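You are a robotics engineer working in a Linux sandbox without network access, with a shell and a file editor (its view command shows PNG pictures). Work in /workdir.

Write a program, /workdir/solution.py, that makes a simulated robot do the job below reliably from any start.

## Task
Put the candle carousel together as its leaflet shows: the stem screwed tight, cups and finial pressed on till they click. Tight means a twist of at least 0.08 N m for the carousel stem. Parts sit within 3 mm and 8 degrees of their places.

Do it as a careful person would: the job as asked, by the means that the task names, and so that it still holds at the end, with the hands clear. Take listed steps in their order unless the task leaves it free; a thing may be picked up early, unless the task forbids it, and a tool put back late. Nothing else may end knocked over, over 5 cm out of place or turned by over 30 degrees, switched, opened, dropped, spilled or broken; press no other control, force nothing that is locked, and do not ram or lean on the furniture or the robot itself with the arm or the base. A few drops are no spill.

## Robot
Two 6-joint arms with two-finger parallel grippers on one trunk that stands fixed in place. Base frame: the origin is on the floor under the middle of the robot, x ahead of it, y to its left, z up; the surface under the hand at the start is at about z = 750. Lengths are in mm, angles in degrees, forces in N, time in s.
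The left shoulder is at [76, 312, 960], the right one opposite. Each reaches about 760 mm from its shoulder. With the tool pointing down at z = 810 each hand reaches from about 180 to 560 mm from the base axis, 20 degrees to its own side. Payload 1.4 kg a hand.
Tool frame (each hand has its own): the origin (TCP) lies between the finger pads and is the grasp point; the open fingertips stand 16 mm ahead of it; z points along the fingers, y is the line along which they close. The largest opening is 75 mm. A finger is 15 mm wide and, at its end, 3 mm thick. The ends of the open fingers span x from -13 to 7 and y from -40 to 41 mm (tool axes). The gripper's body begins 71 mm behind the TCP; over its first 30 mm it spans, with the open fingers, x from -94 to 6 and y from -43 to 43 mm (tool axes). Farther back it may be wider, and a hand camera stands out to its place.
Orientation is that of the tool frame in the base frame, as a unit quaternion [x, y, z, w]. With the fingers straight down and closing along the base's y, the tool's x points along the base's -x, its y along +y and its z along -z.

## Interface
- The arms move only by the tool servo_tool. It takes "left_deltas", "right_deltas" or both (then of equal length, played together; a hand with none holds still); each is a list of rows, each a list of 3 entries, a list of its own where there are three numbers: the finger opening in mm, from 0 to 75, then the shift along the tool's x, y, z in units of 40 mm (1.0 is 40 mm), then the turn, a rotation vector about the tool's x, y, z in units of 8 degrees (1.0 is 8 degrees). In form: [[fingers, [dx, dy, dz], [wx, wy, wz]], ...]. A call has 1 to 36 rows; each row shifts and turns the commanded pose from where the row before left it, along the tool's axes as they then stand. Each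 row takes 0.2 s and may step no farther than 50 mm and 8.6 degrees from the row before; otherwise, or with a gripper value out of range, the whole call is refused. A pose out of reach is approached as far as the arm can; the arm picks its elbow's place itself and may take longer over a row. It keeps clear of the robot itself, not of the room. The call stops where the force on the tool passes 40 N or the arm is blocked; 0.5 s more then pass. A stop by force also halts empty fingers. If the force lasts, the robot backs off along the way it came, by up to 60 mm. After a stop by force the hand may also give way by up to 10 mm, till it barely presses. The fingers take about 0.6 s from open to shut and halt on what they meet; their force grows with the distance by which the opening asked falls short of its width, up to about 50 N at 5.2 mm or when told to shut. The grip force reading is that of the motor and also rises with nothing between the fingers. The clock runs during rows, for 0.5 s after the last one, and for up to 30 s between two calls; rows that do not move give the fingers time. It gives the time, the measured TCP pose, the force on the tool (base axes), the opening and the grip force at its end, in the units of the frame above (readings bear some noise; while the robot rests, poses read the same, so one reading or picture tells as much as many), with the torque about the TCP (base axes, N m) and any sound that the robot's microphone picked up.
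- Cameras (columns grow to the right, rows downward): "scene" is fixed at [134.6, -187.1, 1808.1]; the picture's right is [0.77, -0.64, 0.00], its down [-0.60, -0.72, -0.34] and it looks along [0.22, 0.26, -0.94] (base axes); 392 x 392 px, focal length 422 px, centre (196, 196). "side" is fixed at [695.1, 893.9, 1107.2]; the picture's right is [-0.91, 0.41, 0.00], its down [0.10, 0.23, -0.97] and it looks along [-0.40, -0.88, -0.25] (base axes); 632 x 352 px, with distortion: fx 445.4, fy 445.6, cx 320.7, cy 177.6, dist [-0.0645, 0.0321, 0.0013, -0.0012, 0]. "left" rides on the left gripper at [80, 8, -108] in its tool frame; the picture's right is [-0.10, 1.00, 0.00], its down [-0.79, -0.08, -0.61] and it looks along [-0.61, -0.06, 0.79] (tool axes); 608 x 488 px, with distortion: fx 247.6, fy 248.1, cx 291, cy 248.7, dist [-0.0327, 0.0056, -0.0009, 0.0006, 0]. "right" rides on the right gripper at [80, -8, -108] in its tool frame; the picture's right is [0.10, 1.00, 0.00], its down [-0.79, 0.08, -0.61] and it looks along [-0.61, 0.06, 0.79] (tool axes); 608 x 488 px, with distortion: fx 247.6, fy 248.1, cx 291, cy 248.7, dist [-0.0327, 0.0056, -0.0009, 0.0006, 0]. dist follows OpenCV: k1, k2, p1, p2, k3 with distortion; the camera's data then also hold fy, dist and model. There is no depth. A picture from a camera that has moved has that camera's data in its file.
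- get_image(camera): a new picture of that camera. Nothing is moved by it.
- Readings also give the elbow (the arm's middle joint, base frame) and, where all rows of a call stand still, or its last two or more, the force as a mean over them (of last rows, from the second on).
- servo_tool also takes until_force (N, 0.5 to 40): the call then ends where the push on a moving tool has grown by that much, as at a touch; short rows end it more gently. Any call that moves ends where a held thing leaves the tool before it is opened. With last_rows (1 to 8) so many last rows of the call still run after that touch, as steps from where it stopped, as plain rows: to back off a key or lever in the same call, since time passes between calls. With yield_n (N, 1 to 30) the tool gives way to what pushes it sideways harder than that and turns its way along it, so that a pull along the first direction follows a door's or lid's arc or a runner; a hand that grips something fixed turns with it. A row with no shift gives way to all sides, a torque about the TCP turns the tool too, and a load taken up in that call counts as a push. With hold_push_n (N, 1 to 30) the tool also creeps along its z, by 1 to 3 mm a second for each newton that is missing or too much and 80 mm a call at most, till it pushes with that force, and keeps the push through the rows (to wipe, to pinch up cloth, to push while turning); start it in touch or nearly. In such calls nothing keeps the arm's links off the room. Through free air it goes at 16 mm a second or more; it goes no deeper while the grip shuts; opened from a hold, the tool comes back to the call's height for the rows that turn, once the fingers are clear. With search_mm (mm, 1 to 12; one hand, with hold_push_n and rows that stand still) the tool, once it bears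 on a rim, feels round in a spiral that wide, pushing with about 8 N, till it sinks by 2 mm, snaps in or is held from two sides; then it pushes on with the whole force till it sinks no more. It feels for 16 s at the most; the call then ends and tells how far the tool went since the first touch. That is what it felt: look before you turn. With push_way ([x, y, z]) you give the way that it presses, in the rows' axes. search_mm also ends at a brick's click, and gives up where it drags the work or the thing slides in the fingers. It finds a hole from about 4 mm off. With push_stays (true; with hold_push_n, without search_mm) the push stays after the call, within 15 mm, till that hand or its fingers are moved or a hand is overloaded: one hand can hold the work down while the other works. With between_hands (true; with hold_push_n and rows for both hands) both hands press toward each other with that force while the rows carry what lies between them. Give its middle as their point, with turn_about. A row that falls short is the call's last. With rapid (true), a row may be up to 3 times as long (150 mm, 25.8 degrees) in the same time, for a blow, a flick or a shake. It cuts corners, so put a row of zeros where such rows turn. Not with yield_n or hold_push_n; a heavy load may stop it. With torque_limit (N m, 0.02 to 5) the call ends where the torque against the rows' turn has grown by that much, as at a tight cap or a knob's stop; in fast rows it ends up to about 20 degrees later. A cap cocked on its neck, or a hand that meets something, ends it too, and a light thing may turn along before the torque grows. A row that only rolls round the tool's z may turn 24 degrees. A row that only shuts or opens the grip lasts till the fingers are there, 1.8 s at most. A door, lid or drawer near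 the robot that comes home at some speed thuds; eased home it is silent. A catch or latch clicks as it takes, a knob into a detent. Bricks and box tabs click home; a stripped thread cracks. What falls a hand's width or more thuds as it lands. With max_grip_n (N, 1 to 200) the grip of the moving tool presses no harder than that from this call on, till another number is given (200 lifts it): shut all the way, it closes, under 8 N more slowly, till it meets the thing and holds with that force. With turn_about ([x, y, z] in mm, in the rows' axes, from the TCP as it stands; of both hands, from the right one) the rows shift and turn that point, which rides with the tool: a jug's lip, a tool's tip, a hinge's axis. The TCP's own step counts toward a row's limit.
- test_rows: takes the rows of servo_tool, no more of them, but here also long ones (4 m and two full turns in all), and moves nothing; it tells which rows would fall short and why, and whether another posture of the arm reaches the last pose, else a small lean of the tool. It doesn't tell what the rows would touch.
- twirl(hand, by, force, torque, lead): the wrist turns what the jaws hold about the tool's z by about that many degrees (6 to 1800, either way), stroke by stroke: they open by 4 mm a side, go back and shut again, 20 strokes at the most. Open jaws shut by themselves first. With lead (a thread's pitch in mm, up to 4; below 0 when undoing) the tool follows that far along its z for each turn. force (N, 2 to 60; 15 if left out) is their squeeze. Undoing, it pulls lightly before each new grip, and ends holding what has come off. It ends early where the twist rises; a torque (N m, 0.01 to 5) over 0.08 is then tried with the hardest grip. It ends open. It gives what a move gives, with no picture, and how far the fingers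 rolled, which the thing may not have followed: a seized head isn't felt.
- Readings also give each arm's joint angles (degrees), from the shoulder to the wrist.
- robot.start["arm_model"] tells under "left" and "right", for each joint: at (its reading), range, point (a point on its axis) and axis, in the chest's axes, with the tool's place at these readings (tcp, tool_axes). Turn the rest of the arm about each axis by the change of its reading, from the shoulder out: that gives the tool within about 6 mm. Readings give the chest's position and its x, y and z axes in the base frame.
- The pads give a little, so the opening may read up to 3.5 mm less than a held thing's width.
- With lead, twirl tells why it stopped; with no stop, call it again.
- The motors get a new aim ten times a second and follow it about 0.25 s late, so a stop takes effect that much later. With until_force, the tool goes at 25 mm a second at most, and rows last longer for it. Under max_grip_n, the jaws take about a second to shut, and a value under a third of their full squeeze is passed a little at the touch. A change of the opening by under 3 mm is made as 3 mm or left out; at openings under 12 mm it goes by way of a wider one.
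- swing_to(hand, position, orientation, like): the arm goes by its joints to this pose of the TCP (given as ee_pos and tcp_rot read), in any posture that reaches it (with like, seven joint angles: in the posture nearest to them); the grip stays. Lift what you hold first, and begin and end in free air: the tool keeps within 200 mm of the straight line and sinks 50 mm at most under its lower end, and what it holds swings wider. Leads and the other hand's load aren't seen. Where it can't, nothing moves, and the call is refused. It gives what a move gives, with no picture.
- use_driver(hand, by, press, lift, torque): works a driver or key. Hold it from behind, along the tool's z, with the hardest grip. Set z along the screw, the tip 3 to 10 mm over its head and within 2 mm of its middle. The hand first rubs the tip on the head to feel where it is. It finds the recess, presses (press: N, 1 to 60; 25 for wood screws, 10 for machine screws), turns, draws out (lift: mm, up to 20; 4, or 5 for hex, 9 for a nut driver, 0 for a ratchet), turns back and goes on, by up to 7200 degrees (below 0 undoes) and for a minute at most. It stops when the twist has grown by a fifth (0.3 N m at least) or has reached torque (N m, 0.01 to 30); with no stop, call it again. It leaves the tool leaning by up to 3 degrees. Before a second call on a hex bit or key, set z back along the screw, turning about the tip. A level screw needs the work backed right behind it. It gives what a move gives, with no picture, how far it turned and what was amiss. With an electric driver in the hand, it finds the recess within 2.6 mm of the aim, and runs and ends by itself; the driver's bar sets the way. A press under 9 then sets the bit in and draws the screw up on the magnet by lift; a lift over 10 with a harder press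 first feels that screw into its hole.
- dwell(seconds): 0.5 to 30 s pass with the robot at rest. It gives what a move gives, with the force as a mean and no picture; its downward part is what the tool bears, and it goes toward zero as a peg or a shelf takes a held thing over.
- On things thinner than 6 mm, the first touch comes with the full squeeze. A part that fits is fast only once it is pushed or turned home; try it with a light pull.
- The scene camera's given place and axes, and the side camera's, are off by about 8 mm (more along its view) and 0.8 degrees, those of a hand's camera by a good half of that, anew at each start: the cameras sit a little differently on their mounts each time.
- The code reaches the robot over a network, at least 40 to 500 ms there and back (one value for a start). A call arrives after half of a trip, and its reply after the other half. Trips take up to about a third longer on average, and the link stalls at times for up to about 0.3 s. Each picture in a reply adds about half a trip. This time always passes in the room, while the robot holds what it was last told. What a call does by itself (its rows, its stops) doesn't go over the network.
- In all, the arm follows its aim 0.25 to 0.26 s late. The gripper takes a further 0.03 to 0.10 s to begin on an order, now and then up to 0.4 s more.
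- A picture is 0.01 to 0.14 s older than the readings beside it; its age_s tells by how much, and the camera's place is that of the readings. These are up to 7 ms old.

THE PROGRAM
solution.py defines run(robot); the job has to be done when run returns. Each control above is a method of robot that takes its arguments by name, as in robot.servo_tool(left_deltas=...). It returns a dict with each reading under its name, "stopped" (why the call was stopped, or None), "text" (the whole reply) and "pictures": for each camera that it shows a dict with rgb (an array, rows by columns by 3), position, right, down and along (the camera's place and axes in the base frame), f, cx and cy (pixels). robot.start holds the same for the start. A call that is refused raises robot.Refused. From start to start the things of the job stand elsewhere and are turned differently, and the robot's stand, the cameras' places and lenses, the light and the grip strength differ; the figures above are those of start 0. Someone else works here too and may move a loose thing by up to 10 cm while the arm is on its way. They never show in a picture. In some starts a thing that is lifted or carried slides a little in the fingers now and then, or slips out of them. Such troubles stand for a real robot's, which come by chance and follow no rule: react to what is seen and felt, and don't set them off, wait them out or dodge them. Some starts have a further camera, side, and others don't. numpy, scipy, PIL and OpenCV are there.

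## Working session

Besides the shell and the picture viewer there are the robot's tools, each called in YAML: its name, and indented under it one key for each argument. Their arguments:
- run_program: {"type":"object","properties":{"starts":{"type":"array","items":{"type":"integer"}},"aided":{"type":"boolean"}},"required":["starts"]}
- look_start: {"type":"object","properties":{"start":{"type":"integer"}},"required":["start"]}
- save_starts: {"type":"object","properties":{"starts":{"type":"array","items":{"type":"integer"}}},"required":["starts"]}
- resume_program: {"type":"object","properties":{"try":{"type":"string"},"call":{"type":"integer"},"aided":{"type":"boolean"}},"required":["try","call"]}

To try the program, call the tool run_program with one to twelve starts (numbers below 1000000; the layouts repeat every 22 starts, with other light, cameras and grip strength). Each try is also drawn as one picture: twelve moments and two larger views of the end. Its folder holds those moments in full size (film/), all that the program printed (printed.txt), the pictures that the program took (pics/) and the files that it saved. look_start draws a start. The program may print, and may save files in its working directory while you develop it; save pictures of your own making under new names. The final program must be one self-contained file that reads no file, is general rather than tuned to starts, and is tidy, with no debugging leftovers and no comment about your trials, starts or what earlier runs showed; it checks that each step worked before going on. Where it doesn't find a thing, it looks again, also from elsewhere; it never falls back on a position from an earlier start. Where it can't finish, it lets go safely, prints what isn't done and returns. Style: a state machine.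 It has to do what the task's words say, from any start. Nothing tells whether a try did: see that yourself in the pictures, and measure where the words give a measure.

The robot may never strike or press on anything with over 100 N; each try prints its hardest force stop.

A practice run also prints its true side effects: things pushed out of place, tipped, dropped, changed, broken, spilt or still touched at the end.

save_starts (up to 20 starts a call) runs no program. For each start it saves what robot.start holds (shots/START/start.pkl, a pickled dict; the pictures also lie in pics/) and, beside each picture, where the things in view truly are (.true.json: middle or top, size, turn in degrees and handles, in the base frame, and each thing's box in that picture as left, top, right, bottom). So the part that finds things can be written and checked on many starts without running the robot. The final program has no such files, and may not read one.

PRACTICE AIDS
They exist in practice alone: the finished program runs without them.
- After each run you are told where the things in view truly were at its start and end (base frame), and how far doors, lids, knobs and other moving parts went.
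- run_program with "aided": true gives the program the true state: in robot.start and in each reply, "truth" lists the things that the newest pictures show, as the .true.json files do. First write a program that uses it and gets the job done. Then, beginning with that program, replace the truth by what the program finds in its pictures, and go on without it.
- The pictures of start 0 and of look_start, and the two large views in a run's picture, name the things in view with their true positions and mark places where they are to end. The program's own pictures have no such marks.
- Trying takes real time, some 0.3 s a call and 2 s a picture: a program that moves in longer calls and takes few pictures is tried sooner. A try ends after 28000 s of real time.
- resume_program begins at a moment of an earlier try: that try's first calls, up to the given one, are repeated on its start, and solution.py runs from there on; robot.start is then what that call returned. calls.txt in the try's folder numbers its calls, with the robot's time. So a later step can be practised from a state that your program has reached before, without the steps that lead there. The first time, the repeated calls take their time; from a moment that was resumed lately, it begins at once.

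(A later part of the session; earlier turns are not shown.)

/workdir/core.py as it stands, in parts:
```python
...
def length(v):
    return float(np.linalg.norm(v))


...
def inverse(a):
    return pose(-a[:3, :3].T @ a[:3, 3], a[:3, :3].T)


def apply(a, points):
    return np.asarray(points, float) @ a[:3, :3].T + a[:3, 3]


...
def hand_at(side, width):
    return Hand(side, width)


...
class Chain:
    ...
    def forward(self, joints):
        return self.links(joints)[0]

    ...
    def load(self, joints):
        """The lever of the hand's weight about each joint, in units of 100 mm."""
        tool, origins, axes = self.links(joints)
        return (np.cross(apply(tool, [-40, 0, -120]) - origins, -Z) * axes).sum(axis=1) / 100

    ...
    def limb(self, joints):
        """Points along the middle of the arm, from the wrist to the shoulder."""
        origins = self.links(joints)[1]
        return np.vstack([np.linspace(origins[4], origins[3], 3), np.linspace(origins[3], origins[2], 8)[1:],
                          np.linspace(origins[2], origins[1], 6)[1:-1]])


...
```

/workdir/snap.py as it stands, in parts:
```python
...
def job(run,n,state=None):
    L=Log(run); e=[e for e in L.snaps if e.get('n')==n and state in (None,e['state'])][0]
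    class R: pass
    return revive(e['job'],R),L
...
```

```bash
cd /workdir; cat src/f_scene.py src/fz_find.py
```

```text
# ---------------------------------------------------------------- the scene

class Hold:
    """One way to have a part between the fingers: its pose `held` in the tool frame, gripped at `point`.

    A crude hold only serves to bring the part to a free place on the table.
    """

    def __init__(self, held, point, opening, cost=0.0, crude=False):
        self.held, self.point, self.opening, self.cost, self.crude = held, point, opening, cost, crude

    def tools(self, at, spins=np.arange(0, 360, 10)):
        """The poses of the tool, all round the part's axis, that have this hold on it."""
        about = np.tile(np.eye(4), (len(spins), 1, 1))
        about[:, :3, :3] = Rotation.from_rotvec(np.outer(spins, Z), degrees=True).as_matrix()
        return at @ about @ inverse(self.held)


class Kind:
    """A kind of loose part. It is gripped on `band`, a span of heights, and can lie at the tilts `rests`.

    Its `middle` is the point of its axis that stands out most in a picture.
    """

    def __init__(self, shapes, middle, band, weight, squeeze, rests):
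        self.shape, self.band, self.weight, self.squeeze, self.rests = shapes[0], band, weight, squeeze, rests
        self.name, self.members = self.shape.name, [(shape, pose()) for shape in shapes]
        self.points = np.vstack([shape.points for shape in shapes])
        self.width = 2 * float(np.interp(np.mean(band), self.shape.profile[1:-1, 1], self.shape.profile[1:-1, 0]))
        self.reach = max(shape.radius for shape in shapes)
        self.girth = 0.65 * self.reach
        self.middle, self.opening = Z * middle, round(self.width) + 12

    def holds(self):
        """The holds that give the pads enough of the band and keep the fingers off the rest."""
        closed, holds = Hand('left', self.width), []
        wider = self.points[np.linalg.norm(self.points[:, :2], axis=1) > self.width / 2 + 1]
        line = np.outer(np.linspace(*self.band, 30), Z)
        heights = np.mean(self.band) + np.array([0, 0.25]) * min(np.ptp(self.band), 16)
        for lean, height, ahead in itertools.product(range(-150, 151, 10), heights, (2, 7, 10, 13)):
            axes, point = tool_axes(0, lean).T, np.array([-1.0, 0, ahead])
            hold = Hold(pose(point - axes[:, 2] * height, axes), point, self.opening)
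            pad = apply(hold.held, line) + Y * (self.width / 2 + 1.2)
            touch = np.ptp(self.band) * np.mean([closed.distance(pad + short * Z) < 0 for short in (0, 2, 4)])
            spare = closed.distance(apply(hold.held, wider)).min() if len(wider) else 9
            if touch > 4 and spare > 0.8 and apply(hold.held, self.points)[:, 2].min() > -48:
                hold.cost = 60 / touch + 12 * np.exp(-spare / 1.5) + 0.15 * ahead
                holds.append(hold)
        return holds

    @functools.cache
    def pinches(self, tipped):
        """The crude holds, from any side, on a part that is tipped by so many degrees."""
        pinches = []
        for skew, tilt, ahead in itertools.product(range(0, 360, 15), range(-20, 51, 10), (10, 13)):
            axes, point = tool_axes(skew, tilt).T @ turn(Y * tipped), np.array([-1.0, 0, ahead])
            held = pose(point - axes @ self.points.mean(axis=0), axes)
            x, y, _ = apply(held, self.points).T
            between = y[(x > -16) & (x < 8)]
            if np.ptp(between) < 66:
                held = shifted(held, -Y * (between.min() + between.max()) / 2)
                cost = 2.5 * (ahead - 9) + 6 * np.sin(np.radians(2 * skew)) ** 2
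                pinches.append(Hold(held, point, min(round(np.ptp(between)) + 12, 75), cost, True))
        return pinches

    def rest(self, tilt):
        return min(self.rests, key=lambda rest: abs(rest - tilt))

    def resting(self, middle, ground, tilt, direction):
        """Its pose with its middle over a point, tipped by tilt toward a bearing, on the ground."""
        axes = turn(Z * direction) @ turn(Y * tilt)
        foot = np.asarray(middle, float)[:2] - (axes @ self.middle)[:2]
        lowest = (self.shape.profile @ [-np.sin(np.radians(tilt)), np.cos(np.radians(tilt))]).min()
        return pose(np.r_[foot, ground - lowest], axes)

    def fit(self, views, at, others, shift=4.0, search=False):
        """Fits a part that rests near a pose; a candle may lean in its rack."""
        lying, axes = at[2, 2] < 0.9, turn(Z * bearing(at[:3, 2]))
        turns = [0.01, 6 if len(self.rests) > 2 else 2, 12] if lying else [2, 2, 8] if self.reach > 30 else [0.3, 0.3, 0.01]
        fit = Fit(views, self.members, at, [shift, shift, 2, *turns], axes, others, search=search)
        if self is CANDLES and not lying and fit.merit < 0.55:
            leaning = Fit(views, self.members, at, [shift, shift, 2, 6, 6, 0.01], axes, others, search=search)
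            return leaning if leaning.merit > fit.merit + 0.1 else fit
        return fit

    def clarity(self, views, at, others):
        """How clearly the views show a part at a pose, if each of them may be a little off."""
        fits = [Fit([view], self.members, at, [1, 1, 1, 0.3, 0.3, 0.01], others=others, reaches=(3, 1.5)) for view in views]
        return np.average([fit.merit for fit in fits], weights=[1 - 10 / (len(fit.hits) + 10.1) for fit in fits])


STEMS = Kind([STEM, NEEDLE], 103, (96, 111), 1.3, 200, (0, 90))
CUPS = Kind([CUP, SOCKET], 14, (12.5, 28), 0.5, 200, (0, 59, 111))
TREES = Kind([TREE], 26, (2, 24), 0.1, 30, (0, 90))
CANDLES = Kind([CANDLE], 32, (32, 54), 0.1, 20, (0, 90))
WHEELS = Kind([WHEEL, BLADES], 10, (8.5, 20), 0.4, 30, (0,))
FINIALS = Kind([FINIAL], 13, (1, 15.3), 0.1, 200, (0, 90))


class Thing:
    """One part; the pose of a fitted part is relative to the plinth."""

    def __init__(self, kind, at, step=None):
        self.kind, self.pose, self.step, self.merit = kind, at, step, 0.0

    @property
    def middle(self):
        return apply(self.pose, self.kind.middle)

    @property
    def axis(self):
        return apply(self.pose, np.outer(np.linspace(0.3, 0.7, 5), self.kind.shape.height * Z))

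    @property
    def tilt(self):
        return angle_between(self.pose[:3, 2], Z)

    @property
    def shapes(self):
        return [(shape, self.pose) for shape, _ in self.kind.members]

    @property
    def pinches(self):
        return self.kind.pinches(round(self.tilt, -1)) if self.tilt > 30 else []


class Scene:
    """What stands on the table: fixtures, loose parts, and the plinth with the parts fitted to it."""

    LIMB, ARM_GAP, GRAZE = 42, 22, 1.5
    TRUNK = [(Block((140, 450), 200), pose([45, 0, 880])), (Block((70, 70), 1200), pose([-50, 0, 2000])),
             (Block((60, 60), 200), pose([60, 300, 1010])), (Block((60, 60), 200), pose([60, -300, 1010]))]

    def __init__(self, calibration):
        self.calibration, self.loose, self.fitted, self.sheet = calibration, [], [], None
        self.floor, self.slack = TABLE_Z, 0.0

    @property
    def plinth(self):
        return self.calibration.marks.get('plinth')

    @property
    def fixtures(self):
        """The boards, the rack of the candles and the leaflet, each with its pose."""
        if self.sheet is None:
            return []
        candles, trimmings = (self.calibration.marks[mark] for mark in BOARDS)
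        return [(BOARD, candles), (BOARD, trimmings), (RACK, candles @ RACK_PLACE), (SHEET, self.sheet)]

    @property
    def assembly(self):
        """The shapes on the plinth, each with its pose on it."""
        taken = [thing.pose[:2, 3] for thing in self.fitted]
        bare = [(pin, at) for pin, at in BARE_PLINTH if all(length(at[:2, 3] - place) > 9 for place in taken)]
        return bare + [placed for thing in self.fitted for placed in thing.shapes]

    @property
    def features(self):
        """The shapes on the plinth that tell its pose; the wheel's blades turn freely."""
        return [(shape, at) for shape, at in self.assembly if shape is not BLADES]

    def shapes(self, without=None):
        """All shapes with their poses in the base frame."""
        return ([(shape, self.plinth @ at) for shape, at in self.assembly if self.plinth is not None]
                + [placed for thing in self.loose if thing is not without for placed in thing.shapes])

    def screens(self, without=None):
        """All that may hide something."""
        return self.shapes(without) + self.fixtures + [(PLINTH, shifted(self.plinth, -Z))]

    def beside_plinth(self, points):
        return np.linalg.norm(points[..., :2] - self.plinth[:2, 3], axis=-1) - PLINTH.radius - 2

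    def above_ground(self, points):
        gaps = [block.distance(apply(inverse(at), points)) for block, at in self.fixtures + self.TRUNK]
        if self.plinth is not None:
            gaps.append(np.maximum(self.beside_plinth(points), points[:, 2] - PLINTH_Z))
        return np.min(gaps + [points[:, 2] - self.floor], axis=0)

    def ground(self, places, margin=0):
        """The height of the table, or of what lies on it within a margin, at each place."""
        heights = np.where(self.beside_plinth(places) < margin, PLINTH_Z, TABLE_Z)
        for block, at in self.fixtures[:3]:
            aside = (np.abs(apply(inverse(at), places)) - block.high)[..., :2].max(axis=-1)
            heights = np.maximum(heights, at[2, 3] * (aside < margin))
        return heights

    def propped(self, kind, place, tilt, direction):
        """The pose in which a lying part comes to rest on the edges under it, from a tilt on."""
        def laid(angle):
            at = kind.resting(place, 0, angle, direction)
            points = apply(at, kind.points)
            at = shifted(at, (self.ground(points) - points[:, 2]).max() * Z)
            return apply(at, kind.points).mean(axis=0)[2], angle, at

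        best = laid(tilt)
        for way in (3, -3):
            while abs(best[1] - tilt) < 30 and laid(best[1] + way)[0] < best[0]:
                best = laid(best[1] + way)
        return best[2]

    def grounded(self, kind, at):
        """The pose, raised if it has the part a little sunk into what it rests on."""
        sunk = self.ground(apply(at, kind.middle)) - apply(at, kind.points)[:, 2].min()
        return shifted(at, sunk * Z) if 0 < sunk < 7 else at

    def has_room(self, thing):
        """Whether the thing keeps out of the other parts, and well away from those of its own colour."""
        others = self.loose + [Thing(other.kind, self.plinth @ other.pose) for other in self.fitted]
        room = lambda a, b: a.girth + b.girth if a.shape.colour == b.shape.colour else (a.width + b.width) / 4
        return all(cdist(thing.axis, other.axis).min() > room(thing.kind, other.kind) for other in others)

    def obstacles(self, without=None, arms=()):
        """Points to keep away from, each with a radius; arms are (arm, joints) pairs."""
        balls = [np.c_[apply(at, shape.points), np.full(len(shape.points), 0.5)] for shape, at in self.shapes(without)]
        for arm, joints in arms:
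            hand, limb = apply(arm.errors.tool(joints), arm.body.points[::2]), arm.chain.limb(joints)
            balls += [np.c_[hand, np.full(len(hand), self.ARM_GAP)],
                      np.c_[limb, np.full(len(limb), self.LIMB + self.ARM_GAP)]]
        return np.vstack(balls + [np.zeros((1, 4))])

    def clearance(self, hand, tool, obstacles, limb=None):
        """How far the hand, and the limb behind it, are from the ground and from the obstacles."""
        local = apply(inverse(tool), obstacles[:, :3])
        near = (np.abs(local - [10, 0, -50]) < [150, 110, 190] + obstacles[:, 3:]).all(axis=1)
        gap = min(self.above_ground(apply(tool, hand.points) + self.GRAZE * Z).min(), 40)
        if near.any():
            gap = min(gap, (hand.distance(local[near]) - obstacles[near, 3]).min())
        high = obstacles[obstacles[:, 2] > 850]
        if limb is not None and len(high):
            gap = min(gap, (cdist(limb, high[:, :3]) - high[:, 3]).min() - self.LIMB)
        return gap + self.slack


# ---------------------------------------------------------------- finding things

def grid(middle, half):
    """Places 4 mm apart on the floor plan, in rows and columns."""
    xs, ys = (np.arange(-reach, reach + 1, 4) + at for at, reach in zip(middle, half))
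    return np.dstack([*np.meshgrid(xs, ys, indexing='ij'), np.zeros((len(xs), len(ys)))])


TABLE = grid((540, 0), (340, 500))


def votes(views, colour, places, shapes=()):
    """How much the views, above all the near ones, show a material at those places that no shape hides."""
    points, total, weights = places.reshape(-1, 3), 0, 0.03
    for view in views:
        weight = np.minimum(250 / np.linalg.norm(points - view.camera[:3, 3], axis=1), 1.3) ** 4
        weight = (weight * (view.shows(points) & view.reaches(points, shapes))).reshape(places.shape[:2])
        total += weight * sample(view.material(colour), view.project(points).reshape(*weight.shape, 2))
        weights += weight
    return total / weights


def find_patch(shares, block, yaws):
    """The score and the pose on the floor plan at which a block's footprint fits a map of the table best."""
    patch, best = grid((0, 0), [4 * int(block.size / 4 + 5)] * 2), (-np.inf, None)
    for yaw in yaws:
        gap = block.distance(patch @ turn(Z * yaw) - 5 * Z)
        inside, around = gap < 0, (gap > 0) & (gap < 20)
        scores = cv2.filter2D(shares, -1, inside / inside.sum() - around / around.sum(), borderType=cv2.BORDER_REPLICATE)
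        if scores.max() > best[0]:
            best = scores.max(), pose(TABLE.reshape(-1, 3)[scores.argmax()], turn(Z * yaw))
    return best


def find_boards(views):
    """The poses of the board with the candles and of the other one; None if one is not seen."""
    wood, boards = votes(views, 'wood', TABLE + BOARD_Z * Z), []
    for _ in BOARDS:
        score, at = find_patch(wood, BOARD, range(0, 180, 6))
        if score < 0.45:
            return None
        at = Fit(views, [(BOARD, pose())], shifted(at, BOARD_Z * Z), [5, 5, 0.3, 0.05, 0.05, 3], search=False).pose
        wood[BOARD.distance(apply(inverse(at), TABLE + BOARD_Z * Z)) < 8] = 0
        boards.append(at)
    candles = lambda at: votes(views, 'red', apply(at @ RACK_PLACE, grid((0, 0), RACK.high) + 20 * Z)).mean()
    return max(((first @ pose(axes=turn(Z * yaw)), second) for first, second in (boards, boards[::-1]) for yaw in (0, 180)),
               key=lambda pair: candles(pair[0]))


def find_sheet(views):
    """The pose of the leaflet, known by the line along its foot."""
    at = find_patch(votes(views, 'paper', TABLE + TABLE_Z * Z), SHEET_FOOT, range(-45, 46, 3))[1]
    return at @ pose([-SHEET_FOOT.high[0], 0, TABLE_Z]) @ SHEET_PLACE


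def find_carousel(view, scene):
    """A fit of the plinth with what is on it, wherever it stands; None if the view doesn't show it."""
    if not scene.fitted:
        fit = find_plinth(view)
        if fit and scene.plinth is not None and fit.pose[:3, 0] @ scene.plinth[:3, 0] < 0:
            fit.pose = fit.pose @ pose(axes=turn(Z * 180))
        return fit
    places = grid(scene.plinth[:2, 3], (140, 140)) + PLINTH_Z * Z
    shares = np.min([cv2.GaussianBlur(votes([view], 'brass', places + h * Z), (0, 0), 1.5) for h in (8, 60, 103)], axis=0)
    middle = places.reshape(-1, 3)[shares.argmax()]
    fit = max((Fit([view], scene.features, pose(middle, turn(Z * yaw)), [4, 4, 3, 0.5, 0.5, 4]) for yaw in range(0, 360, 12)),
              key=lambda fit: fit.merit)
    return fit if fit.match > 0.5 else None


class Finder:
    """Looks for loose parts in some views; the parts that the scene already has are left aside."""

    def __init__(self, scene, views, places=TABLE):
        self.scene, self.views, self.places = scene, views, places

    def floor(self, kind, tilt, places, margin=0):
        """What a part would rest on; upright candles stand deep in their rack."""
        ground = self.scene.ground(places, margin)
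        return np.where((ground > PLINTH_Z + 5) & (kind is CANDLES and not tilt), BOARD_Z, ground)

    def leads(self, kind, tilt, count):
        """The places with most of the kind's material where a part at this rest would have it."""
        height = kind.resting(ORIGIN, 0, tilt, 0)[2] @ np.r_[kind.middle if tilt else Z * np.mean(kind.band), 1]
        places = self.places + (self.floor(kind, tilt, self.places) + height)[..., None] * Z
        shares = cv2.GaussianBlur(votes(self.views, kind.shape.colour, places, self.scene.screens()), (0, 0), kind.reach / 9)
        peaks = np.flatnonzero((shares >= cv2.dilate(shares, np.ones((7, 7)))) & (shares > 0.06))
        peaks = places.reshape(-1, 3)[sorted(peaks, key=lambda i: -shares.flat[i])]
        alike = [apply(at, shape.points) for shape, at in self.scene.shapes() if shape.colour in (kind.shape.colour, 'pin')]
        gaps = cdist(peaks * [1, 1, 0.4], np.vstack(alike + [ORIGIN]) * [1, 1, 0.4]).min(axis=1)
        return peaks[gaps > 0.4 * kind.width][:count]

    def identify(self, kind, tilt, place):
        """The best fit of a part at one of its rests near a place."""
        near = [(shape, at) for shape, at in self.scene.screens() if length(at[:3, 3] - place) < shape.size + 90]
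        around = ring(place, 8, (0, 6))
        rating = lambda view: (view.shows(around) & view.reaches(around, near)).mean() ** 2 / length(view.camera[:3, 3] - place)
        best = max(map(rating, self.views))
        views = [view for view in sorted(self.views, key=rating)[-4:] if rating(view) >= 0.6 * best]
        turns = np.arange(0, 360, min(24, 700 / kind.shape.height)) if tilt else range(0, 45, 9) if kind is WHEELS else [0]
        starts = [kind.resting(place, ground, tilt, turned)
                  for ground in {float(self.floor(kind, tilt, place, margin)) for margin in (-9, 9)} for turned in turns]
        propped, guesses = [self.scene.propped(kind, place, tilt, turned) for turned in turns if tilt], []
        for at in starts + [at for at in propped if abs(angle_between(at[:3, 2], Z) - tilt) > 4]:
            scores, shifts = zip(*(match_colour([view], kind.members, at, near, np.diag([4.0, 4, 0])) for view in views))
            guesses.append((np.mean(scores) - 0.02 * length(np.std(shifts, axis=0)), shifted(at, np.mean(shifts, axis=0))))
        things = [Thing(kind, kind.fit(views, at, near).pose) for _, at in sorted(guesses, key=lambda guess: -guess[0])[:2]]
        for thing in things:
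            thing.merit = np.mean([kind.fit([view], thing.pose, near, 2.5, True).merit for view in views])
            thing.merit -= 0.1 * (tilt > 0 and abs(thing.tilt - kind.rest(thing.tilt)) > 12)
            thing.pose = self.scene.grounded(kind, thing.pose)
        return max(things, key=lambda thing: thing.merit)

    def find(self, kind, count, least=0.45):
        """Adds up to so many parts of a kind to the scene, the clearest first, and returns them."""
        things = [self.identify(kind, tilt, place) for tilt in kind.rests for place in self.leads(kind, tilt, count + 2)]
        found = []
        for thing in sorted(things, key=lambda thing: -thing.merit):
            if len(found) < count and thing.merit > least and self.scene.has_room(thing):
                found.append(thing)
                self.scene.loose.append(thing)
        return found
```

```bash
cd /workdir; python - <<'E'
import pickle
C=pickle.load(open('runs/037_start100/calls.pkl','rb'))[1]
for n,name,kw,r in C:
    if n in (472,473,479,483):
        print(n,name,{k:(len(v) if isinstance(v,list) else v) for k,v in kw.items()}, r.get('text','')[:1300],'\n', r['left_joint angles'], r['right_joint angles'], r['left_elbow'], r['right_elbow'])
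E
```

```text
472 servo_tool {'left_deltas': 16} t: 1011.0
left_ee_pos: [565.7, 23.0, 794.7]
left_tcp_rot: [-0.129, 0.869, 0.112, 0.465]
left_wrist_force: [-1.8, 1.2, -1.2]
left_ft_torque: [0.02, -0.01, 0.02]
left_width: 25.0
left_gripper_force: 26.1
left_joint angles: [39.0, 58.8, 0.0, 72.3, 12.0, 137.3, 39.2]
left_elbow: [251.0, 145.3, 1097.0]
right_ee_pos: [303.8, -388.8, 992.7]
right_tcp_rot: [-0.055, 0.996, 0.005, 0.074]
right_wrist_force: [-0.1, 0.2, 0.6]
right_ft_torque: [0.01, -0.01, 0.02]
right_width: 31.7
right_gripper_force: 0.1
right_joint angles: [-18.3, -1.1, 0.0, 101.9, 71.5, 86.4, -24.4]
right_elbow: [74.0, -304.9, 1224.0]
left joints allow a turn about the tool's z of: [160.0, -80.0]
chest position: [0.0, 0.1, 960.2]
chest axes: [[1.0, 0.0, 0.0], [0.0, 1.0, 0.0], [0.0, 0.0, 1.0]] 
 [39.0, 58.8, 0.0, 72.3, 12.0, 137.3, 39.2] [-18.3, -1.1, 0.0, 101.9, 71.5, 86.4, -24.4] [251.0, 145.3, 1097.0] [74.0, -304.9, 1224.0]
473 servo_tool {'right_deltas': 18} t: 1017.5
left_ee_pos: [565.9, 23.0, 795.8]
left_tcp_rot: [-0.128, 0.868, 0.112, 0.466]
left_wrist_force: [-0.1, -0.4, -0.6]
left_ft_torque: [0.03, -0.02, -0.02]
left_width: 25.0
left_gripper_force: 26.3
left_joint angles: [39.0, 58.7, 0.0, 72.3, 12.0, 137.3, 39.2]
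left_elbow: [251.0, 145.3, 1097.0]
right_ee_pos: [554.1, -173.1, 869.2]
right_tcp_rot: [-0.355, 0.857, 0.15, 0.344]
right_wrist_force: [2.7, -0.1, -1.4]
right_ft_torque: [0.07, -0.08, 0.03]
right_width: 74.9
right_gripper_force: 0.1
right_joint angles: [8.6, 33.5, 0.0, 94.2, 14.9, 65.0, -27.8]
right_elbow: [224.2, -274.9, 1179.8]
right joints allow a turn about the tool's z of: [150.0, -90.0]
chest position: [0.0, 0.1, 960.2]
chest axes: [[1.0, 0.0, 0.0], [0.0, 1.0, 0.0], [0.0, 0.0, 1.0]]
stops so far: 1
stopped in row 14 (left hand): the arm was blocked (arm near the other arm); the commanded pose is now the measured one 
 [39.0, 58.7, 0.0, 72.3, 12.0, 137.3, 39.2] [8.6, 33.5, 0.0, 94.2, 14.9, 65.0, -27.8] [251.0, 145.3, 1097.0] [224.2, -274.9, 1179.8]
479 servo_tool {'right_deltas': 22} t: 1034.8
left_ee_pos: [565.6, 22.9, 796.2]
left_tcp_rot: [-0.127, 0.87, 0.112, 0.464]
left_wrist_force: [0.5, -0.1, -0.5]
left_ft_torque: [-0.03, 0.02, 0.04]
left_width: 25.0
left_gripper_force: 26.0
left_joint angles: [39.0, 58.8, 0.0, 71.9, 12.6, 137.1, 39.1]
left_elbow: [251.2, 144.9, 1096.9]
right_ee_pos: [561.7, -144.5, 888.8]
right_tcp_rot: [-0.364, 0.801, 0.185, 0.438]
right_wrist_force: [0.3, -1.0, 1.1]
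right_ft_torque: [-0.03, 0.04, -0.08]
right_width: 74.9
right_gripper_force: 0.1
right_joint angles: [9.6, 30.1, 0.0, 103.4, -3.9, 59.2, -24.5]
right_elbow: [210.1, -273.8, 1188.1]
right hand out of reach, approached as far as the arm can: row 17 (row 17: the arm would meet the other arm; short by 4.0 mm and 1.0 degrees)
right joints allow a turn about the tool's z of: [140.0, 0.0]
chest position: [0.0, 0.1, 960.2]
chest axes: [[1.0, 0.0, 0.0], [0.0, 1.0, 0.0], [0.0, 0.0, 1.0]]
stops so far: 1 
 [39.0, 58.8, 0.0, 71.9, 12.6, 137.1, 39.1] [9.6, 30.1, 0.0, 103.4, -3.9, 59.2, -24.5] [251.2, 144.9, 1096.9] [210.1, -273.8, 1188.1]
483 servo_tool {'left_deltas': 9} t: 1039.3
left_ee_pos: [564.0, 24.2, 796.0]
left_tcp_rot: [-0.124, 0.872, 0.118, 0.459]
left_wrist_force: [0.1, 0.7, -1.6]
left_ft_torque: [-0.03, -0.01, 0.02]
left_width: 25.0
left_gripper_force: 26.2
left_joint angles: [39.0, 58.8, 0.0, 71.4, 14.0, 137.1, 39.1]
left_elbow: [251.2, 144.9, 1096.9]
left hand out of reach, approached as far as the arm can: row 2 (row 2: the arm would meet the other arm; short by 4.0 mm and 0.0 degrees)
right_ee_pos: [564.4, -143.5, 892.0]
right_tcp_rot: [-0.365, 0.796, 0.185, 0.446]
right_wrist_force: [0.8, -0.2, 0.9]
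right_ft_torque: [0.01, 0.02, -0.03]
right_width: 74.9
right_gripper_force: 0.0
right_joint angles: [9.6, 30.0, 0.0, 103.4, -4.9, 58.9, -24.4]
right_elbow: [210.0, -275.0, 1188.9]
left joints allow a turn about the tool's z of: [0.0, -80.0]
chest position: [0.0, 0.1, 960.2]
chest axes: [[1.0, 0.0, 0.0], [0.0, 1.0, 0.0], [0.0, 0.0, 1.0]]
stops so far: 1 
 [39.0, 58.8, 0.0, 71.4, 14.0, 137.1, 39.1] [9.6, 30.0, 0.0, 103.4, -4.9, 58.9, -24.4] [251.2, 144.9, 1096.9] [210.0, -275.0, 1188.9]
```

View /workdir/runs/037_start100/film/11_1075s.png

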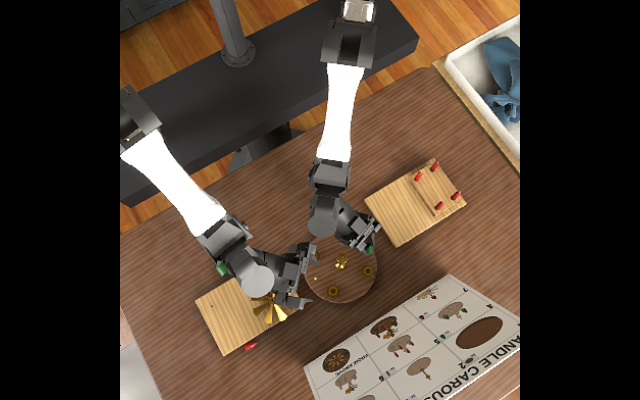

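```bash
cd /workdir; export OMP_NUM_THREADS=1; sed -n 1,246p src/b_shapes.py | grep -n "class Hand" ; sed -n '/^class Hand/,/^def hand_at/p' src/b_shapes.py; grep -l "other arm" runs/*/out.txt; cat snap.py
```

```text
200:class Hand:
class Hand:
    """The gripper at one opening as convex pieces in the tool frame, with the part that it carries."""

    FINGER = [[(6.4, 16, 0, 2.5), (-6, 15, 0, 2.5), (-12, 6.5, 0, 4), (6.5, -15, 0, 7.5), (-29, -15, 0.5, 7.5)],
              [(6.5, -15, 0, 7.5), (-29, -15, 0.5, 7.5), (6.5, -56, 0, 26), (-56, -43, 2, 21), (-70, -56, 3, 26)]]

    def __init__(self, side, width, load=None):
        self.side, self.width = side, width
        pieces = [np.array([(x, sign * (width / 2 + y), z) for x, z, *ys in piece for y in ys])
                  for piece in self.FINGER for sign in (1, -1)]
        half, offset = max(45, width / 2 + 26), 8 if side == 'left' else -8
        pieces += [box((-96, 8), (-half, half), (-54, -101)), box((-78, -11), (-33, 33), (-101, -200)),
                   apply(pose([80, offset, -108], turn(-Y * 38)), box((-14, 14), (-17, 17), (-26, 2))),
                   box((-15, 85), (-16, 16), (-114, -144))]
        self.faces, points = [], [] if load is None else [load]
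        for corners in pieces:
            hull = ConvexHull(corners)
            self.faces.append(np.unique(hull.equations.round(3), axis=0))
            for p, q in {tuple(sorted(pair)) for face in hull.simplices for pair in itertools.combinations(face, 2)}:
                points.append(np.linspace(corners[p], corners[q], int(length(corners[q] - corners[p]) / 12) + 2))
        self.points = np.unique(np.vstack(points).round(1), axis=0)
        if load is not None:
            ways = unit(np.delete(box((-1, 0, 1), (-1, 0, 1), (-1, 0, 1)), 13, axis=0))
            self.faces.append(np.c_[ways, -(load @ ways.T).max(axis=0)])
        self.planes = np.vstack(self.faces)
        self.firsts = np.cumsum([0] + [len(faces) for faces in self.faces[:-1]])

    def distance(self, points):
        """At least so far each point is from the hand; below zero inside it."""
        return np.maximum.reduceat(self.planes[:, :3] @ points.T + self.planes[:, 3:], self.firsts).min(axis=0)

    def hides(self, eye, points, margin):
        """Which points the gripper hides from eye."""
        hidden = np.zeros(len(points), bool)
        for f in self.faces[:8]:
            gap, rate = f[:, :3] @ eye + f[:, 3] - margin, (points - eye) @ f[:, :3].T
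            if gap.max() > 20:
                t = -gap / np.where(np.abs(rate) < 1e-9, 1e-9, rate)
                hidden |= np.where(rate < 0, t, 0).max(axis=1) < np.where(rate >= 0, t, 1).min(axis=1).clip(max=1)
        return hidden


@functools.lru_cache(maxsize=None)
def hand_at(side, width):
runs/023_start3/out.txt
runs/037_start100/out.txt
from lg import *
import core
exec(open('aid.py').read().split('def experiment')[0].replace('def note','def _note').replace('def mark','def _mark'))
core.note=lambda *a,**k:None; core.desc=desc; core.mark=lambda *a:None
def job(run,n,state=None):
    L=Log(run); e=[e for e in L.snaps if e.get('n')==n and state in (None,e['state'])][0]
    class R: pass
    return revive(e['job'],R),L
def views_between(J,L,a,b):
    C=pickle.load(open(L.d+'/calls.pkl','rb'))[1]; k=-1; out=[]
    for n,name,kw,r in C:
        if name=='get_image': k+=1
        if n>b: break
        if n>=a and name!='get_image':
            for arm in J.arms: arm.read(r,False)
        if n>=a and name=='get_image':
            arm=J.arms[kw['camera']=='right']; v=View({**arm.lens,'rgb':cv2.imread(L.files[k])[...,::-1]},arm.camera,[(x.hand,x.tool) for x in (arm,arm.partner)]); v.arm,v.links,v.n=arm,arm.links,n; out.append(v)
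    return out
```

```bash
cd /workdir; export OMP_NUM_THREADS=1; grep "other arm" runs/023_start3/out.txt | head -3; cat > t80.py <<'E'
from snap import *
import glob
J,L=job('037_start100',472,'watch')
l,r=J.arms
def gaps(rep):
    js=[np.array(rep[a.side+'_joint angles'])[a.chain.real] for a in (l,r)]
    T=[a.chain.forward(j) for a,j in zip((l,r),js)]
    H=[hand_at(a.side,round(rep[a.side+'_width'])) for a in (l,r)]
    P=[apply(t,h.points) for t,h in zip(T,H)]; M=[a.chain.limb(j) for a,j in zip((l,r),js)]
    return np.array([cdist(P[0],P[1]).min(),cdist(P[0],M[1]).min(),cdist(P[1],M[0]).min(),cdist(M[0],M[1]).min()]),P,M,T,js
C=pickle.load(open('runs/037_start100/calls.pkl','rb'))[1]
for n,name,kw,rep in C:
    if n in(473,479,483):
        g,P,M,T,js=gaps(rep); print(n,g.round())
        d=cdist(P[0],P[1]); i,j=np.unravel_index(d.argmin(),d.shape); print('  hand-hand',apply(inverse(T[0]),P[0][i]).round(),apply(inverse(T[1]),P[1][j]).round())
        d=cdist(P[1],M[0]); i,j=np.unravel_index(d.argmin(),d.shape); print('  rhand-llimb',apply(inverse(T[1]),P[1][i]).round(),j, apply(inverse(T[0]),M[0][:3]).round())
rows=[]
for d in sorted(glob.glob('runs/03[0-7]_*')):
    try: C=pickle.load(open(d+'/calls.pkl','rb'))[1]
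    except Exception: continue
    last=None
    for n,name,kw,rep in C:
        if name=='servo_tool' and 'left_ee_pos' in rep and length(np.array(rep['left_ee_pos'])-rep['right_ee_pos'])<330:
            key=np.r_[rep['left_ee_pos'],rep['right_ee_pos']]
            if last is None or length(key-last)>15:
                rows.append((d[5:],n,gaps(rep)[0])); last=key
print(len(rows))
for k in range(4):
    print(k,[(a,n,int(g[k])) for a,n,g in sorted(rows,key=lambda x:x[2][k])[:12]])
G=np.array([g for _,_,g in rows]); print(np.percentile(G,[1,5,10,25,50],axis=0).round())
E
python t80.py
```

```text
left hand out of reach, approached as far as the arm can: row 25 (row 25: the arm would meet the other arm; short by 3.0 mm and 0.0 degrees)
473 [ 75. 196.  83. 214.]
  hand-hand [ -78.  -33. -167.] [-84.  63. -54.]
  rhand-llimb [-84.  63. -54.] 0 [[ -75.  -25. -166.]
 [ -76.    9. -191.]
 [ -78.   42. -217.]]
479 [ 62. 186.  71. 207.]
  hand-hand [ -78.  -33. -178.] [-61.  64. -54.]
  rhand-llimb [-56.  59. -43.] 0 [[ -75.  -25. -166.]
 [ -76.    9. -192.]
 [ -78.   42. -217.]]
483 [ 62. 186.  71. 208.]
  hand-hand [ -78.  -33. -189.] [-61.  64. -54.]
  rhand-llimb [-56.  59. -43.] 0 [[ -75.  -25. -166.]
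 [ -76.    9. -192.]
 [ -78.   42. -217.]]
1456
0 [('035_start61', 1228, 24), ('035_start61', 1209, 25), ('035_start61', 113, 28), ('035_start61', 1192, 29), ('031_start11', 320, 30), ('032_start50', 713, 30), ('035_start61', 1218, 30), ('031_start11', 326, 31), ('035_start60', 518, 31), ('032_start50', 721, 31), ('032_start55', 526, 31), ('035_start62', 742, 32)]
1 [('036_start64', 524, 88), ('031_start11', 320, 89), ('031_start14', 311, 90), ('036_start64', 545, 91), ('036_start64', 533, 92), ('032_start58', 256, 93), ('034_start53', 931, 95), ('036_start64', 539, 95), ('035_start61', 109, 96), ('034_start53', 923, 97), ('033_start49', 218, 97), ('032_start50', 232, 100)]
2 [('037_start100', 479, 71), ('036_start100', 614, 78), ('036_start100', 649, 81), ('037_start100', 473, 83), ('037_start100', 476, 84), ('034_start57', 400, 85), ('032_start55', 443, 85), ('034_start57', 444, 86), ('032_start55', 461, 86), ('032_start54', 501, 87), ('034_start57', 415, 87), ('036_start100', 640, 87)]
3 [('035_start62', 952, 147), ('035_start63', 1108, 152), ('035_start62', 970, 154), ('035_start63', 1088, 168), ('035_start62', 960, 169), ('032_start66', 727, 172), ('034_start57', 444, 174), ('035_start62', 495, 175), ('032_start66', 750, 176), ('032_start54', 501, 176), ('032_start55', 461, 177), ('034_start57', 400, 177)]
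[[ 33. 102.  92. 179.]
 [ 40. 120. 109. 202.]
 [ 45. 131. 117. 214.]
 [ 53. 163. 134. 234.]
 [ 64. 187. 166. 252.]]
```

```bash
cd /workdir; for s in 81 67 68; do echo "=== $s"; sed -n '/DROP resurvey/,$p' runs/037_start$s/out.txt | grep -v "anchor\| sight " | cut -c1-170 | head -90; done
```

```text
=== 81
784 DROP resurvey 
784 > survey cpu 212
789 survey left 0.8 
791 survey left 0.85 
793 survey left 0.85 
804 survey right 0.87 
806 survey right None 
808 survey right None 
810 survey right None 
812 survey right None 
814 survey right None 
816 survey right None 
survey: the boards are not seen
825 > recover cpu 302
829 > search cpu 303
867 found finial 0.53 [ 433. -156.  778.] 89 
876 found finial 0.47 [ 536. -353.  774.] 90 
897 > survey cpu 334
900 survey left None 
902 survey left None 
904 survey left None 
906 survey left None 
908 survey left None 
910 survey left None 
912 survey left None 
survey: the left hand does not see the plinth
913 > recover cpu 388
917 > search cpu 388
955 found finial 0.51 [ 433. -160.  779.] 89 
986 > give_up cpu 420
Not done: vane wheel, finial
end cpu 421.096935033
=== 67
708 DROP resurvey 
708 > survey cpu 212
713 survey left 0.86 
715 survey left 0.71 
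717 survey left 0.89 
728 survey right 0.86 
730 survey right None 
732 survey right 0.75 
734 survey right 0.66 
743 found finial 0.51 [372.  47. 778.] 90 
743 surveyed 
743 > search cpu 293
759 found finial 0.52 [422.  10. 783.] 0 
763 found finial 0.56 [462.  46. 778.] 90 
777 found vane wheel 0.47 [ 408. -199.  778.] 3 
777 found finial 0.67 [427.  89. 778.] 90 
777 > choose cpu 307
777 choose vane wheel [ 408. -199.  778.] 3 r c16 l-59 a10 29/56>20/56 seat 16 
779  target vane wheel 0.06 [ 1.1  1.1 -0.2 -0.3  1.1 -2.3] T [467, -145, 776] -90 0 P [492, 41] -94
779 > search cpu 312
789 found vane wheel 0.71 [ 399. -159.  782.] 9 
789 > choose cpu 316
789 choose vane wheel [ 399. -159.  782.] 9 l c15 l-59 a10 -36/51>-31/57 seat 15 
792  target vane wheel 0.01 [ 1.  -0.9  0.3  0.3  0.  -0.4] T [467, -145, 776] -90 0 P [492, 41] -94
792 > search cpu 322
805 found vane wheel 0.61 [ 399. -159.  783.] 9 
805 > choose cpu 328
805 choose vane wheel [ 399. -159.  783.] 9 l c15 l-59 a10 -35/51>-31/57 seat 15 
808  target vane wheel 0.02 [-1.5 -1.4  0.   0.5  0.4  0.2] T [467, -145, 776] -90 0 P [492, 41] -94
808 > search cpu 334
821 found vane wheel 0.6 [ 398. -159.  782.] 8 
821 > choose cpu 340
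821 choose vane wheel [ 398. -159.  782.] 8 l c15 l-59 a10 -36/51>-31/57 seat 15 
824  target vane wheel 0.02 [-3.6 -1.1 -0.3  0.3  0.2  6.5] T [467, -145, 776] -90 0 P [492, 41] -94
824 > search cpu 346
838 found vane wheel 0.6 [ 398. -159.  775.] 9 
838 > choose cpu 352
838 choose vane wheel [ 398. -159.  775.] 9 l c17 l-59 a10 -25/51>-31/57 seat 17 
841  target vane wheel 0.03 [ 2.2 -2.5  0.9  0.3  0.8  0.6] T [467, -145, 776] -90 0 P [492, 41] -94
841 > search cpu 357
846 found vane wheel 0.74 [ 381. -198.  778.] 4 
846 > choose cpu 359
846 choose vane wheel [ 381. -198.  778.] 4 l c16 l-59 a10 -40/57>-31/57 seat 16 
849  target vane wheel 0.0 [ 0.7 -0.2  0.1  0.1  0.  -0.9] T [467, -145, 776] -90 0 P [492, 41] -94
849 > search cpu 364
862 found vane wheel 0.61 [ 398. -158.  783.] 9 
862 > choose cpu 369
862 choose vane wheel [ 398. -158.  783.] 9 l c15 l-59 a10 -36/51>-31/57 seat 15 
865  target vane wheel 0.02 [-2.1 -1.2 -0.2  0.1 -0.5  1.1] T [467, -145, 776] -90 0 P [492, 41] -94
865 > search cpu 375
879 found vane wheel 0.6 [ 398. -159.  782.] 8 
879 > choose cpu 381
879 choose vane wheel [ 398. -159.  782.] 8 l c15 l-59 a10 -36/51>-31/57 seat 15 
882  target vane wheel 0.02 [-0.2 -2.6  0.5  0.7 -0.   0.3] T [467, -145, 776] -90 0 P [492, 41] -94
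882 > search cpu 387
895 found vane wheel 0.61 [ 398. -158.  781.] 7 
895 > choose cpu 393
895 choose vane wheel [ 398. -158.  781.] 7 l c15 l-59 a10 -36/53>-31/57 seat 15 
898  target vane wheel 0.02 [ 0.2 -1.3  0.2 -0.1  0.8  2. ] T [467, -145, 776] -90 0 P [492, 41] -94
898 > search cpu 399
903 found vane wheel 0.74 [ 382. -199.  777.] 2 
903 > choose cpu 401
903 choose vane wheel [ 382. -199.  777.] 2 r c16 l-59 a10 37/57>20/56 seat 16 
905  target vane wheel 0.65 [  6.5 -11.9  -0.2   5.1   6.9   6.2] T [467, -145, 776] -90 0 P [492, 41] -94
905 > grasp cpu 409
907  above 0.01 [-0.2  1.1 -0.3 -0.1 -0.   0.3] T [467, -145, 776] -90 0 P [492, 41] -94
908 > search cpu 409
920 found vane wheel 0.61 [ 398. -158.  775.] 9 
920 > choose cpu 414
920 choose vane wheel [ 398. -158.  775.] 9 l c18 l-59 a10 -25/51>-31/57 seat 18 
923  target vane wheel 0.03 [-0.8  4.1 -1.7  0.7 -1.7  0.7] T [467, -145, 776] -90 0 P [492, 41] -94
923 > search cpu 419
929 found vane wheel 0.75 [ 382. -198.  777.] 2 
929 > choose cpu 421
929 choose vane wheel [ 382. -198.  777.] 2 r c16 l-59 a10 38/58>20/56 seat 16 
931  target vane wheel 0.64 [  6.4 -11.7   0.5   4.5   6.4   6.2] T [467, -145, 776] -90 0 P [492, 41] -94
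931 > grasp cpu 429
933  above 0.02 [ 0.6  3.5  0.6 -0.3 -0.1  0.7] T [467, -145, 776] -90 0 P [492, 41] -94
934 > search cpu 429
946 found vane wheel 0.61 [ 398. -159.  783.] 9 
946 > choose cpu 435
946 choose vane wheel [ 398. -159.  783.] 9 l c15 l-59 a10 -36/51>-31/57 seat 15 
950  target vane wheel 0.02 [ 1.  -3.7  0.7  0.9  0.4 -2.8] T [467, -145, 776] -90 0 P [492, 41] -94
950 > search cpu 441
963 found vane wheel 0.62 [ 399. -159.  783.] 9 
963 > choose cpu 447
963 choose vane wheel [ 399. -159.  783.] 9 l c15 l-59 a10 -35/51>-31/57 seat 15 
966  target vane wheel 0.03 [-0.5 -3.3  0.6  0.8  0.1 -3.7] T [467, -145, 776] -90 0 P [492, 41] -94
966 > search cpu 454
980 found vane wheel 0.62 [ 399. -159.  775.] 9 
=== 68
658 DROP resurvey 
658 > survey cpu 214
663 survey left 0.84 
665 survey left 0.76 
667 survey left None 
669 survey left None 
671 survey left 0.55 
682 survey right 0.84 
684 survey right None 
686 survey right 0.54 
688 survey right 0.82 
697 surveyed 
697 > search cpu 314
713 found finial 0.48 [558.  66. 783.] 0 
749 found vane wheel 0.56 [ 459. -175.  776.] 1 
749 > choose cpu 335
749 > reconsider cpu 336
749 > search cpu 336
753 found vane wheel 0.47 [ 472. -161.  794.] 2 
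753 > choose cpu 338
753 choose vane wheel [ 472. -161.  794.] 2 l c13 l-59 a10 -37/61>-38/60 seat 13 
756  target vane wheel 0.62 [-7.4 10.6 -2.5 -3.2  4.8 -1.6] T [467, -145, 776] -90 0 P [480, 49] -95
756 > grasp cpu 343
758  above 0.61 [-1.2 -0.3 -3.8 -0.1 -1.4 -1.9] T [467, -145, 776] -90 0 P [480, 49] -95
grasp: the fingers have missed the vane wheel
766 > recover cpu 344
770 > search cpu 344
770 > choose cpu 344
770 choose vane wheel [ 465. -150.  791.] 4 r c16 l-59 a7 19/56>21/58 seat 16 
774  target vane wheel 0.37 [12.  -6.7 -0.6  0.5 -1.3 -8.1] T [469, -145, 776] -91 0 P [480, 49] -95
774 > grasp cpu 349
777  above 0.03 [-1.2  1.8 -0.7  1.2  0.3  2. ] T [469, -145, 776] -91 0 P [480, 49] -95
778 > search cpu 351
782 found vane wheel 0.47 [ 463. -153.  793.] 2 
782 > choose cpu 352
782 choose vane wheel [ 463. -153.  793.] 2 r c14 l-59 a7 22/57>21/58 seat 14 
784  target vane wheel 0.45 [11.4 -2.9 -0.4 -0.7 -1.9 -0.2] T [469, -145, 776] -91 0 P [480, 49] -95
784 > grasp cpu 358
786  above 0.03 [-1.3 -0.3 -0.1  1.2 -1.1 -3.1] T [469, -145, 776] -91 0 P [480, 49] -95
787 > search cpu 358
791 found vane wheel 0.48 [ 468. -153.  793.] 2 
791 > choose cpu 359
791 choose vane wheel [ 468. -153.  793.] 2 r c14 l-59 a7 21/58>21/58 seat 14 
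794  target vane wheel 0.5 [12.1 -4.4 -0.8 -0.  -2.  -0.2] T [469, -145, 776] -91 0 P [480, 49] -95
794 > grasp cpu 364
797  above 0.05 [ 1.   2.3  0.8  0.5 -2.3  1.8] T [469, -145, 776] -91 0 P [480, 49] -95
798 > search cpu 366
802 found vane wheel 0.51 [ 471. -152.  794.] 3 
802 > choose cpu 368
802 choose vane wheel [ 471. -152.  794.] 3 r c14 l-59 a7 16/57>21/58 seat 14 
804  target vane wheel 0.53 [10.8 -4.7 -1.5  0.7 -3.2 -0.2] T [469, -145, 776] -91 0 P [480, 49] -95
804 > grasp cpu 373
807  above 0.03 [ 0.1  1.6  1.4  1.4 -0.2 -0.3] T [469, -145, 776] -91 0 P [480, 49] -95
808 > search cpu 374
812 found vane wheel 0.52 [ 475. -150.  787.] 4 
812 > choose cpu 376
812 choose vane wheel [ 475. -150.  787.] 4 r c20 l-50 a10 15/46>21/48 seat 20 
814  target vane wheel 0.75 [ 7.2 -1.7 -7.2  1.7 -4.2 -0.3] T [469, -145, 776] -91 0 P [480, 49] -95
814 > grasp cpu 379
816  above 0.57 [ 1.1  5.7 -0.3  1.5 -4.1  1.7] T [469, -145, 776] -91 0 P [480, 49] -95
829 grip 8.5 14.3 30.1 
830 > carry cpu 380
833 > watch cpu 381
aim: the plinth is not where it was
836 > relocate cpu 387
relocate: no free way for the right arm
837 > recover cpu 387
840 > carry cpu 387
843 > watch cpu 387
aim: the plinth is not where it was
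846 > relocate cpu 392
851 > recover cpu 401
854 > carry cpu 401
857 > watch cpu 401
aim: the plinth is not where it was
860 > relocate cpu 406
relocate: no free way for the right arm
861 > recover cpu 406
864 > carry cpu 406
866 > watch cpu 406
869 hover m [0.18 0.46 0.42] miss [-6.07 -2.95 49.47] lean [-1.23 -0.53] own [-0.8  1.   0.7] T [464, 29, 938] 51 6 P [480, 49] -95
872 hover m [0.1  0.47 0.39] miss [ 1.51 -0.04 44.13] lean [-1.27 -0.3 ] own [-6.1  0.3 -0.4] T [472, 32, 933] 51 6 P [480, 49] -95
875 trim 0.4 [ 0.18  0.31 38.74] 
879 landed m [0.2  0.51 0.37] miss [-0.39 -3.96  9.83] lean [ 2.15 -1.13] own [-0.2  6.3 -0.6] T [472, 28, 899] 44 3 P [480, 49] -95
883 hover m [0.51 0.4  0.38] miss [ -0.61 -13.01  29.78] lean [ 2.55 -0.94] own [-2.1  8.6  1.1] T [469, 27, 920] 44 2 P [480, 49] -95
886 hover m [0.09 0.52 0.39] miss [ 4.13  1.36 39.9 ] lean [-1.13 -0.95] own [-1.7  1.7  0.5] T [470, 42, 929] 45 5 P [480, 49] -95
894 trim 0.1 [ 0.68  0.25 39.57] 
enter: the plinth is not where it was
898 > relocate cpu 420
relocate: no free way for the right arm
```

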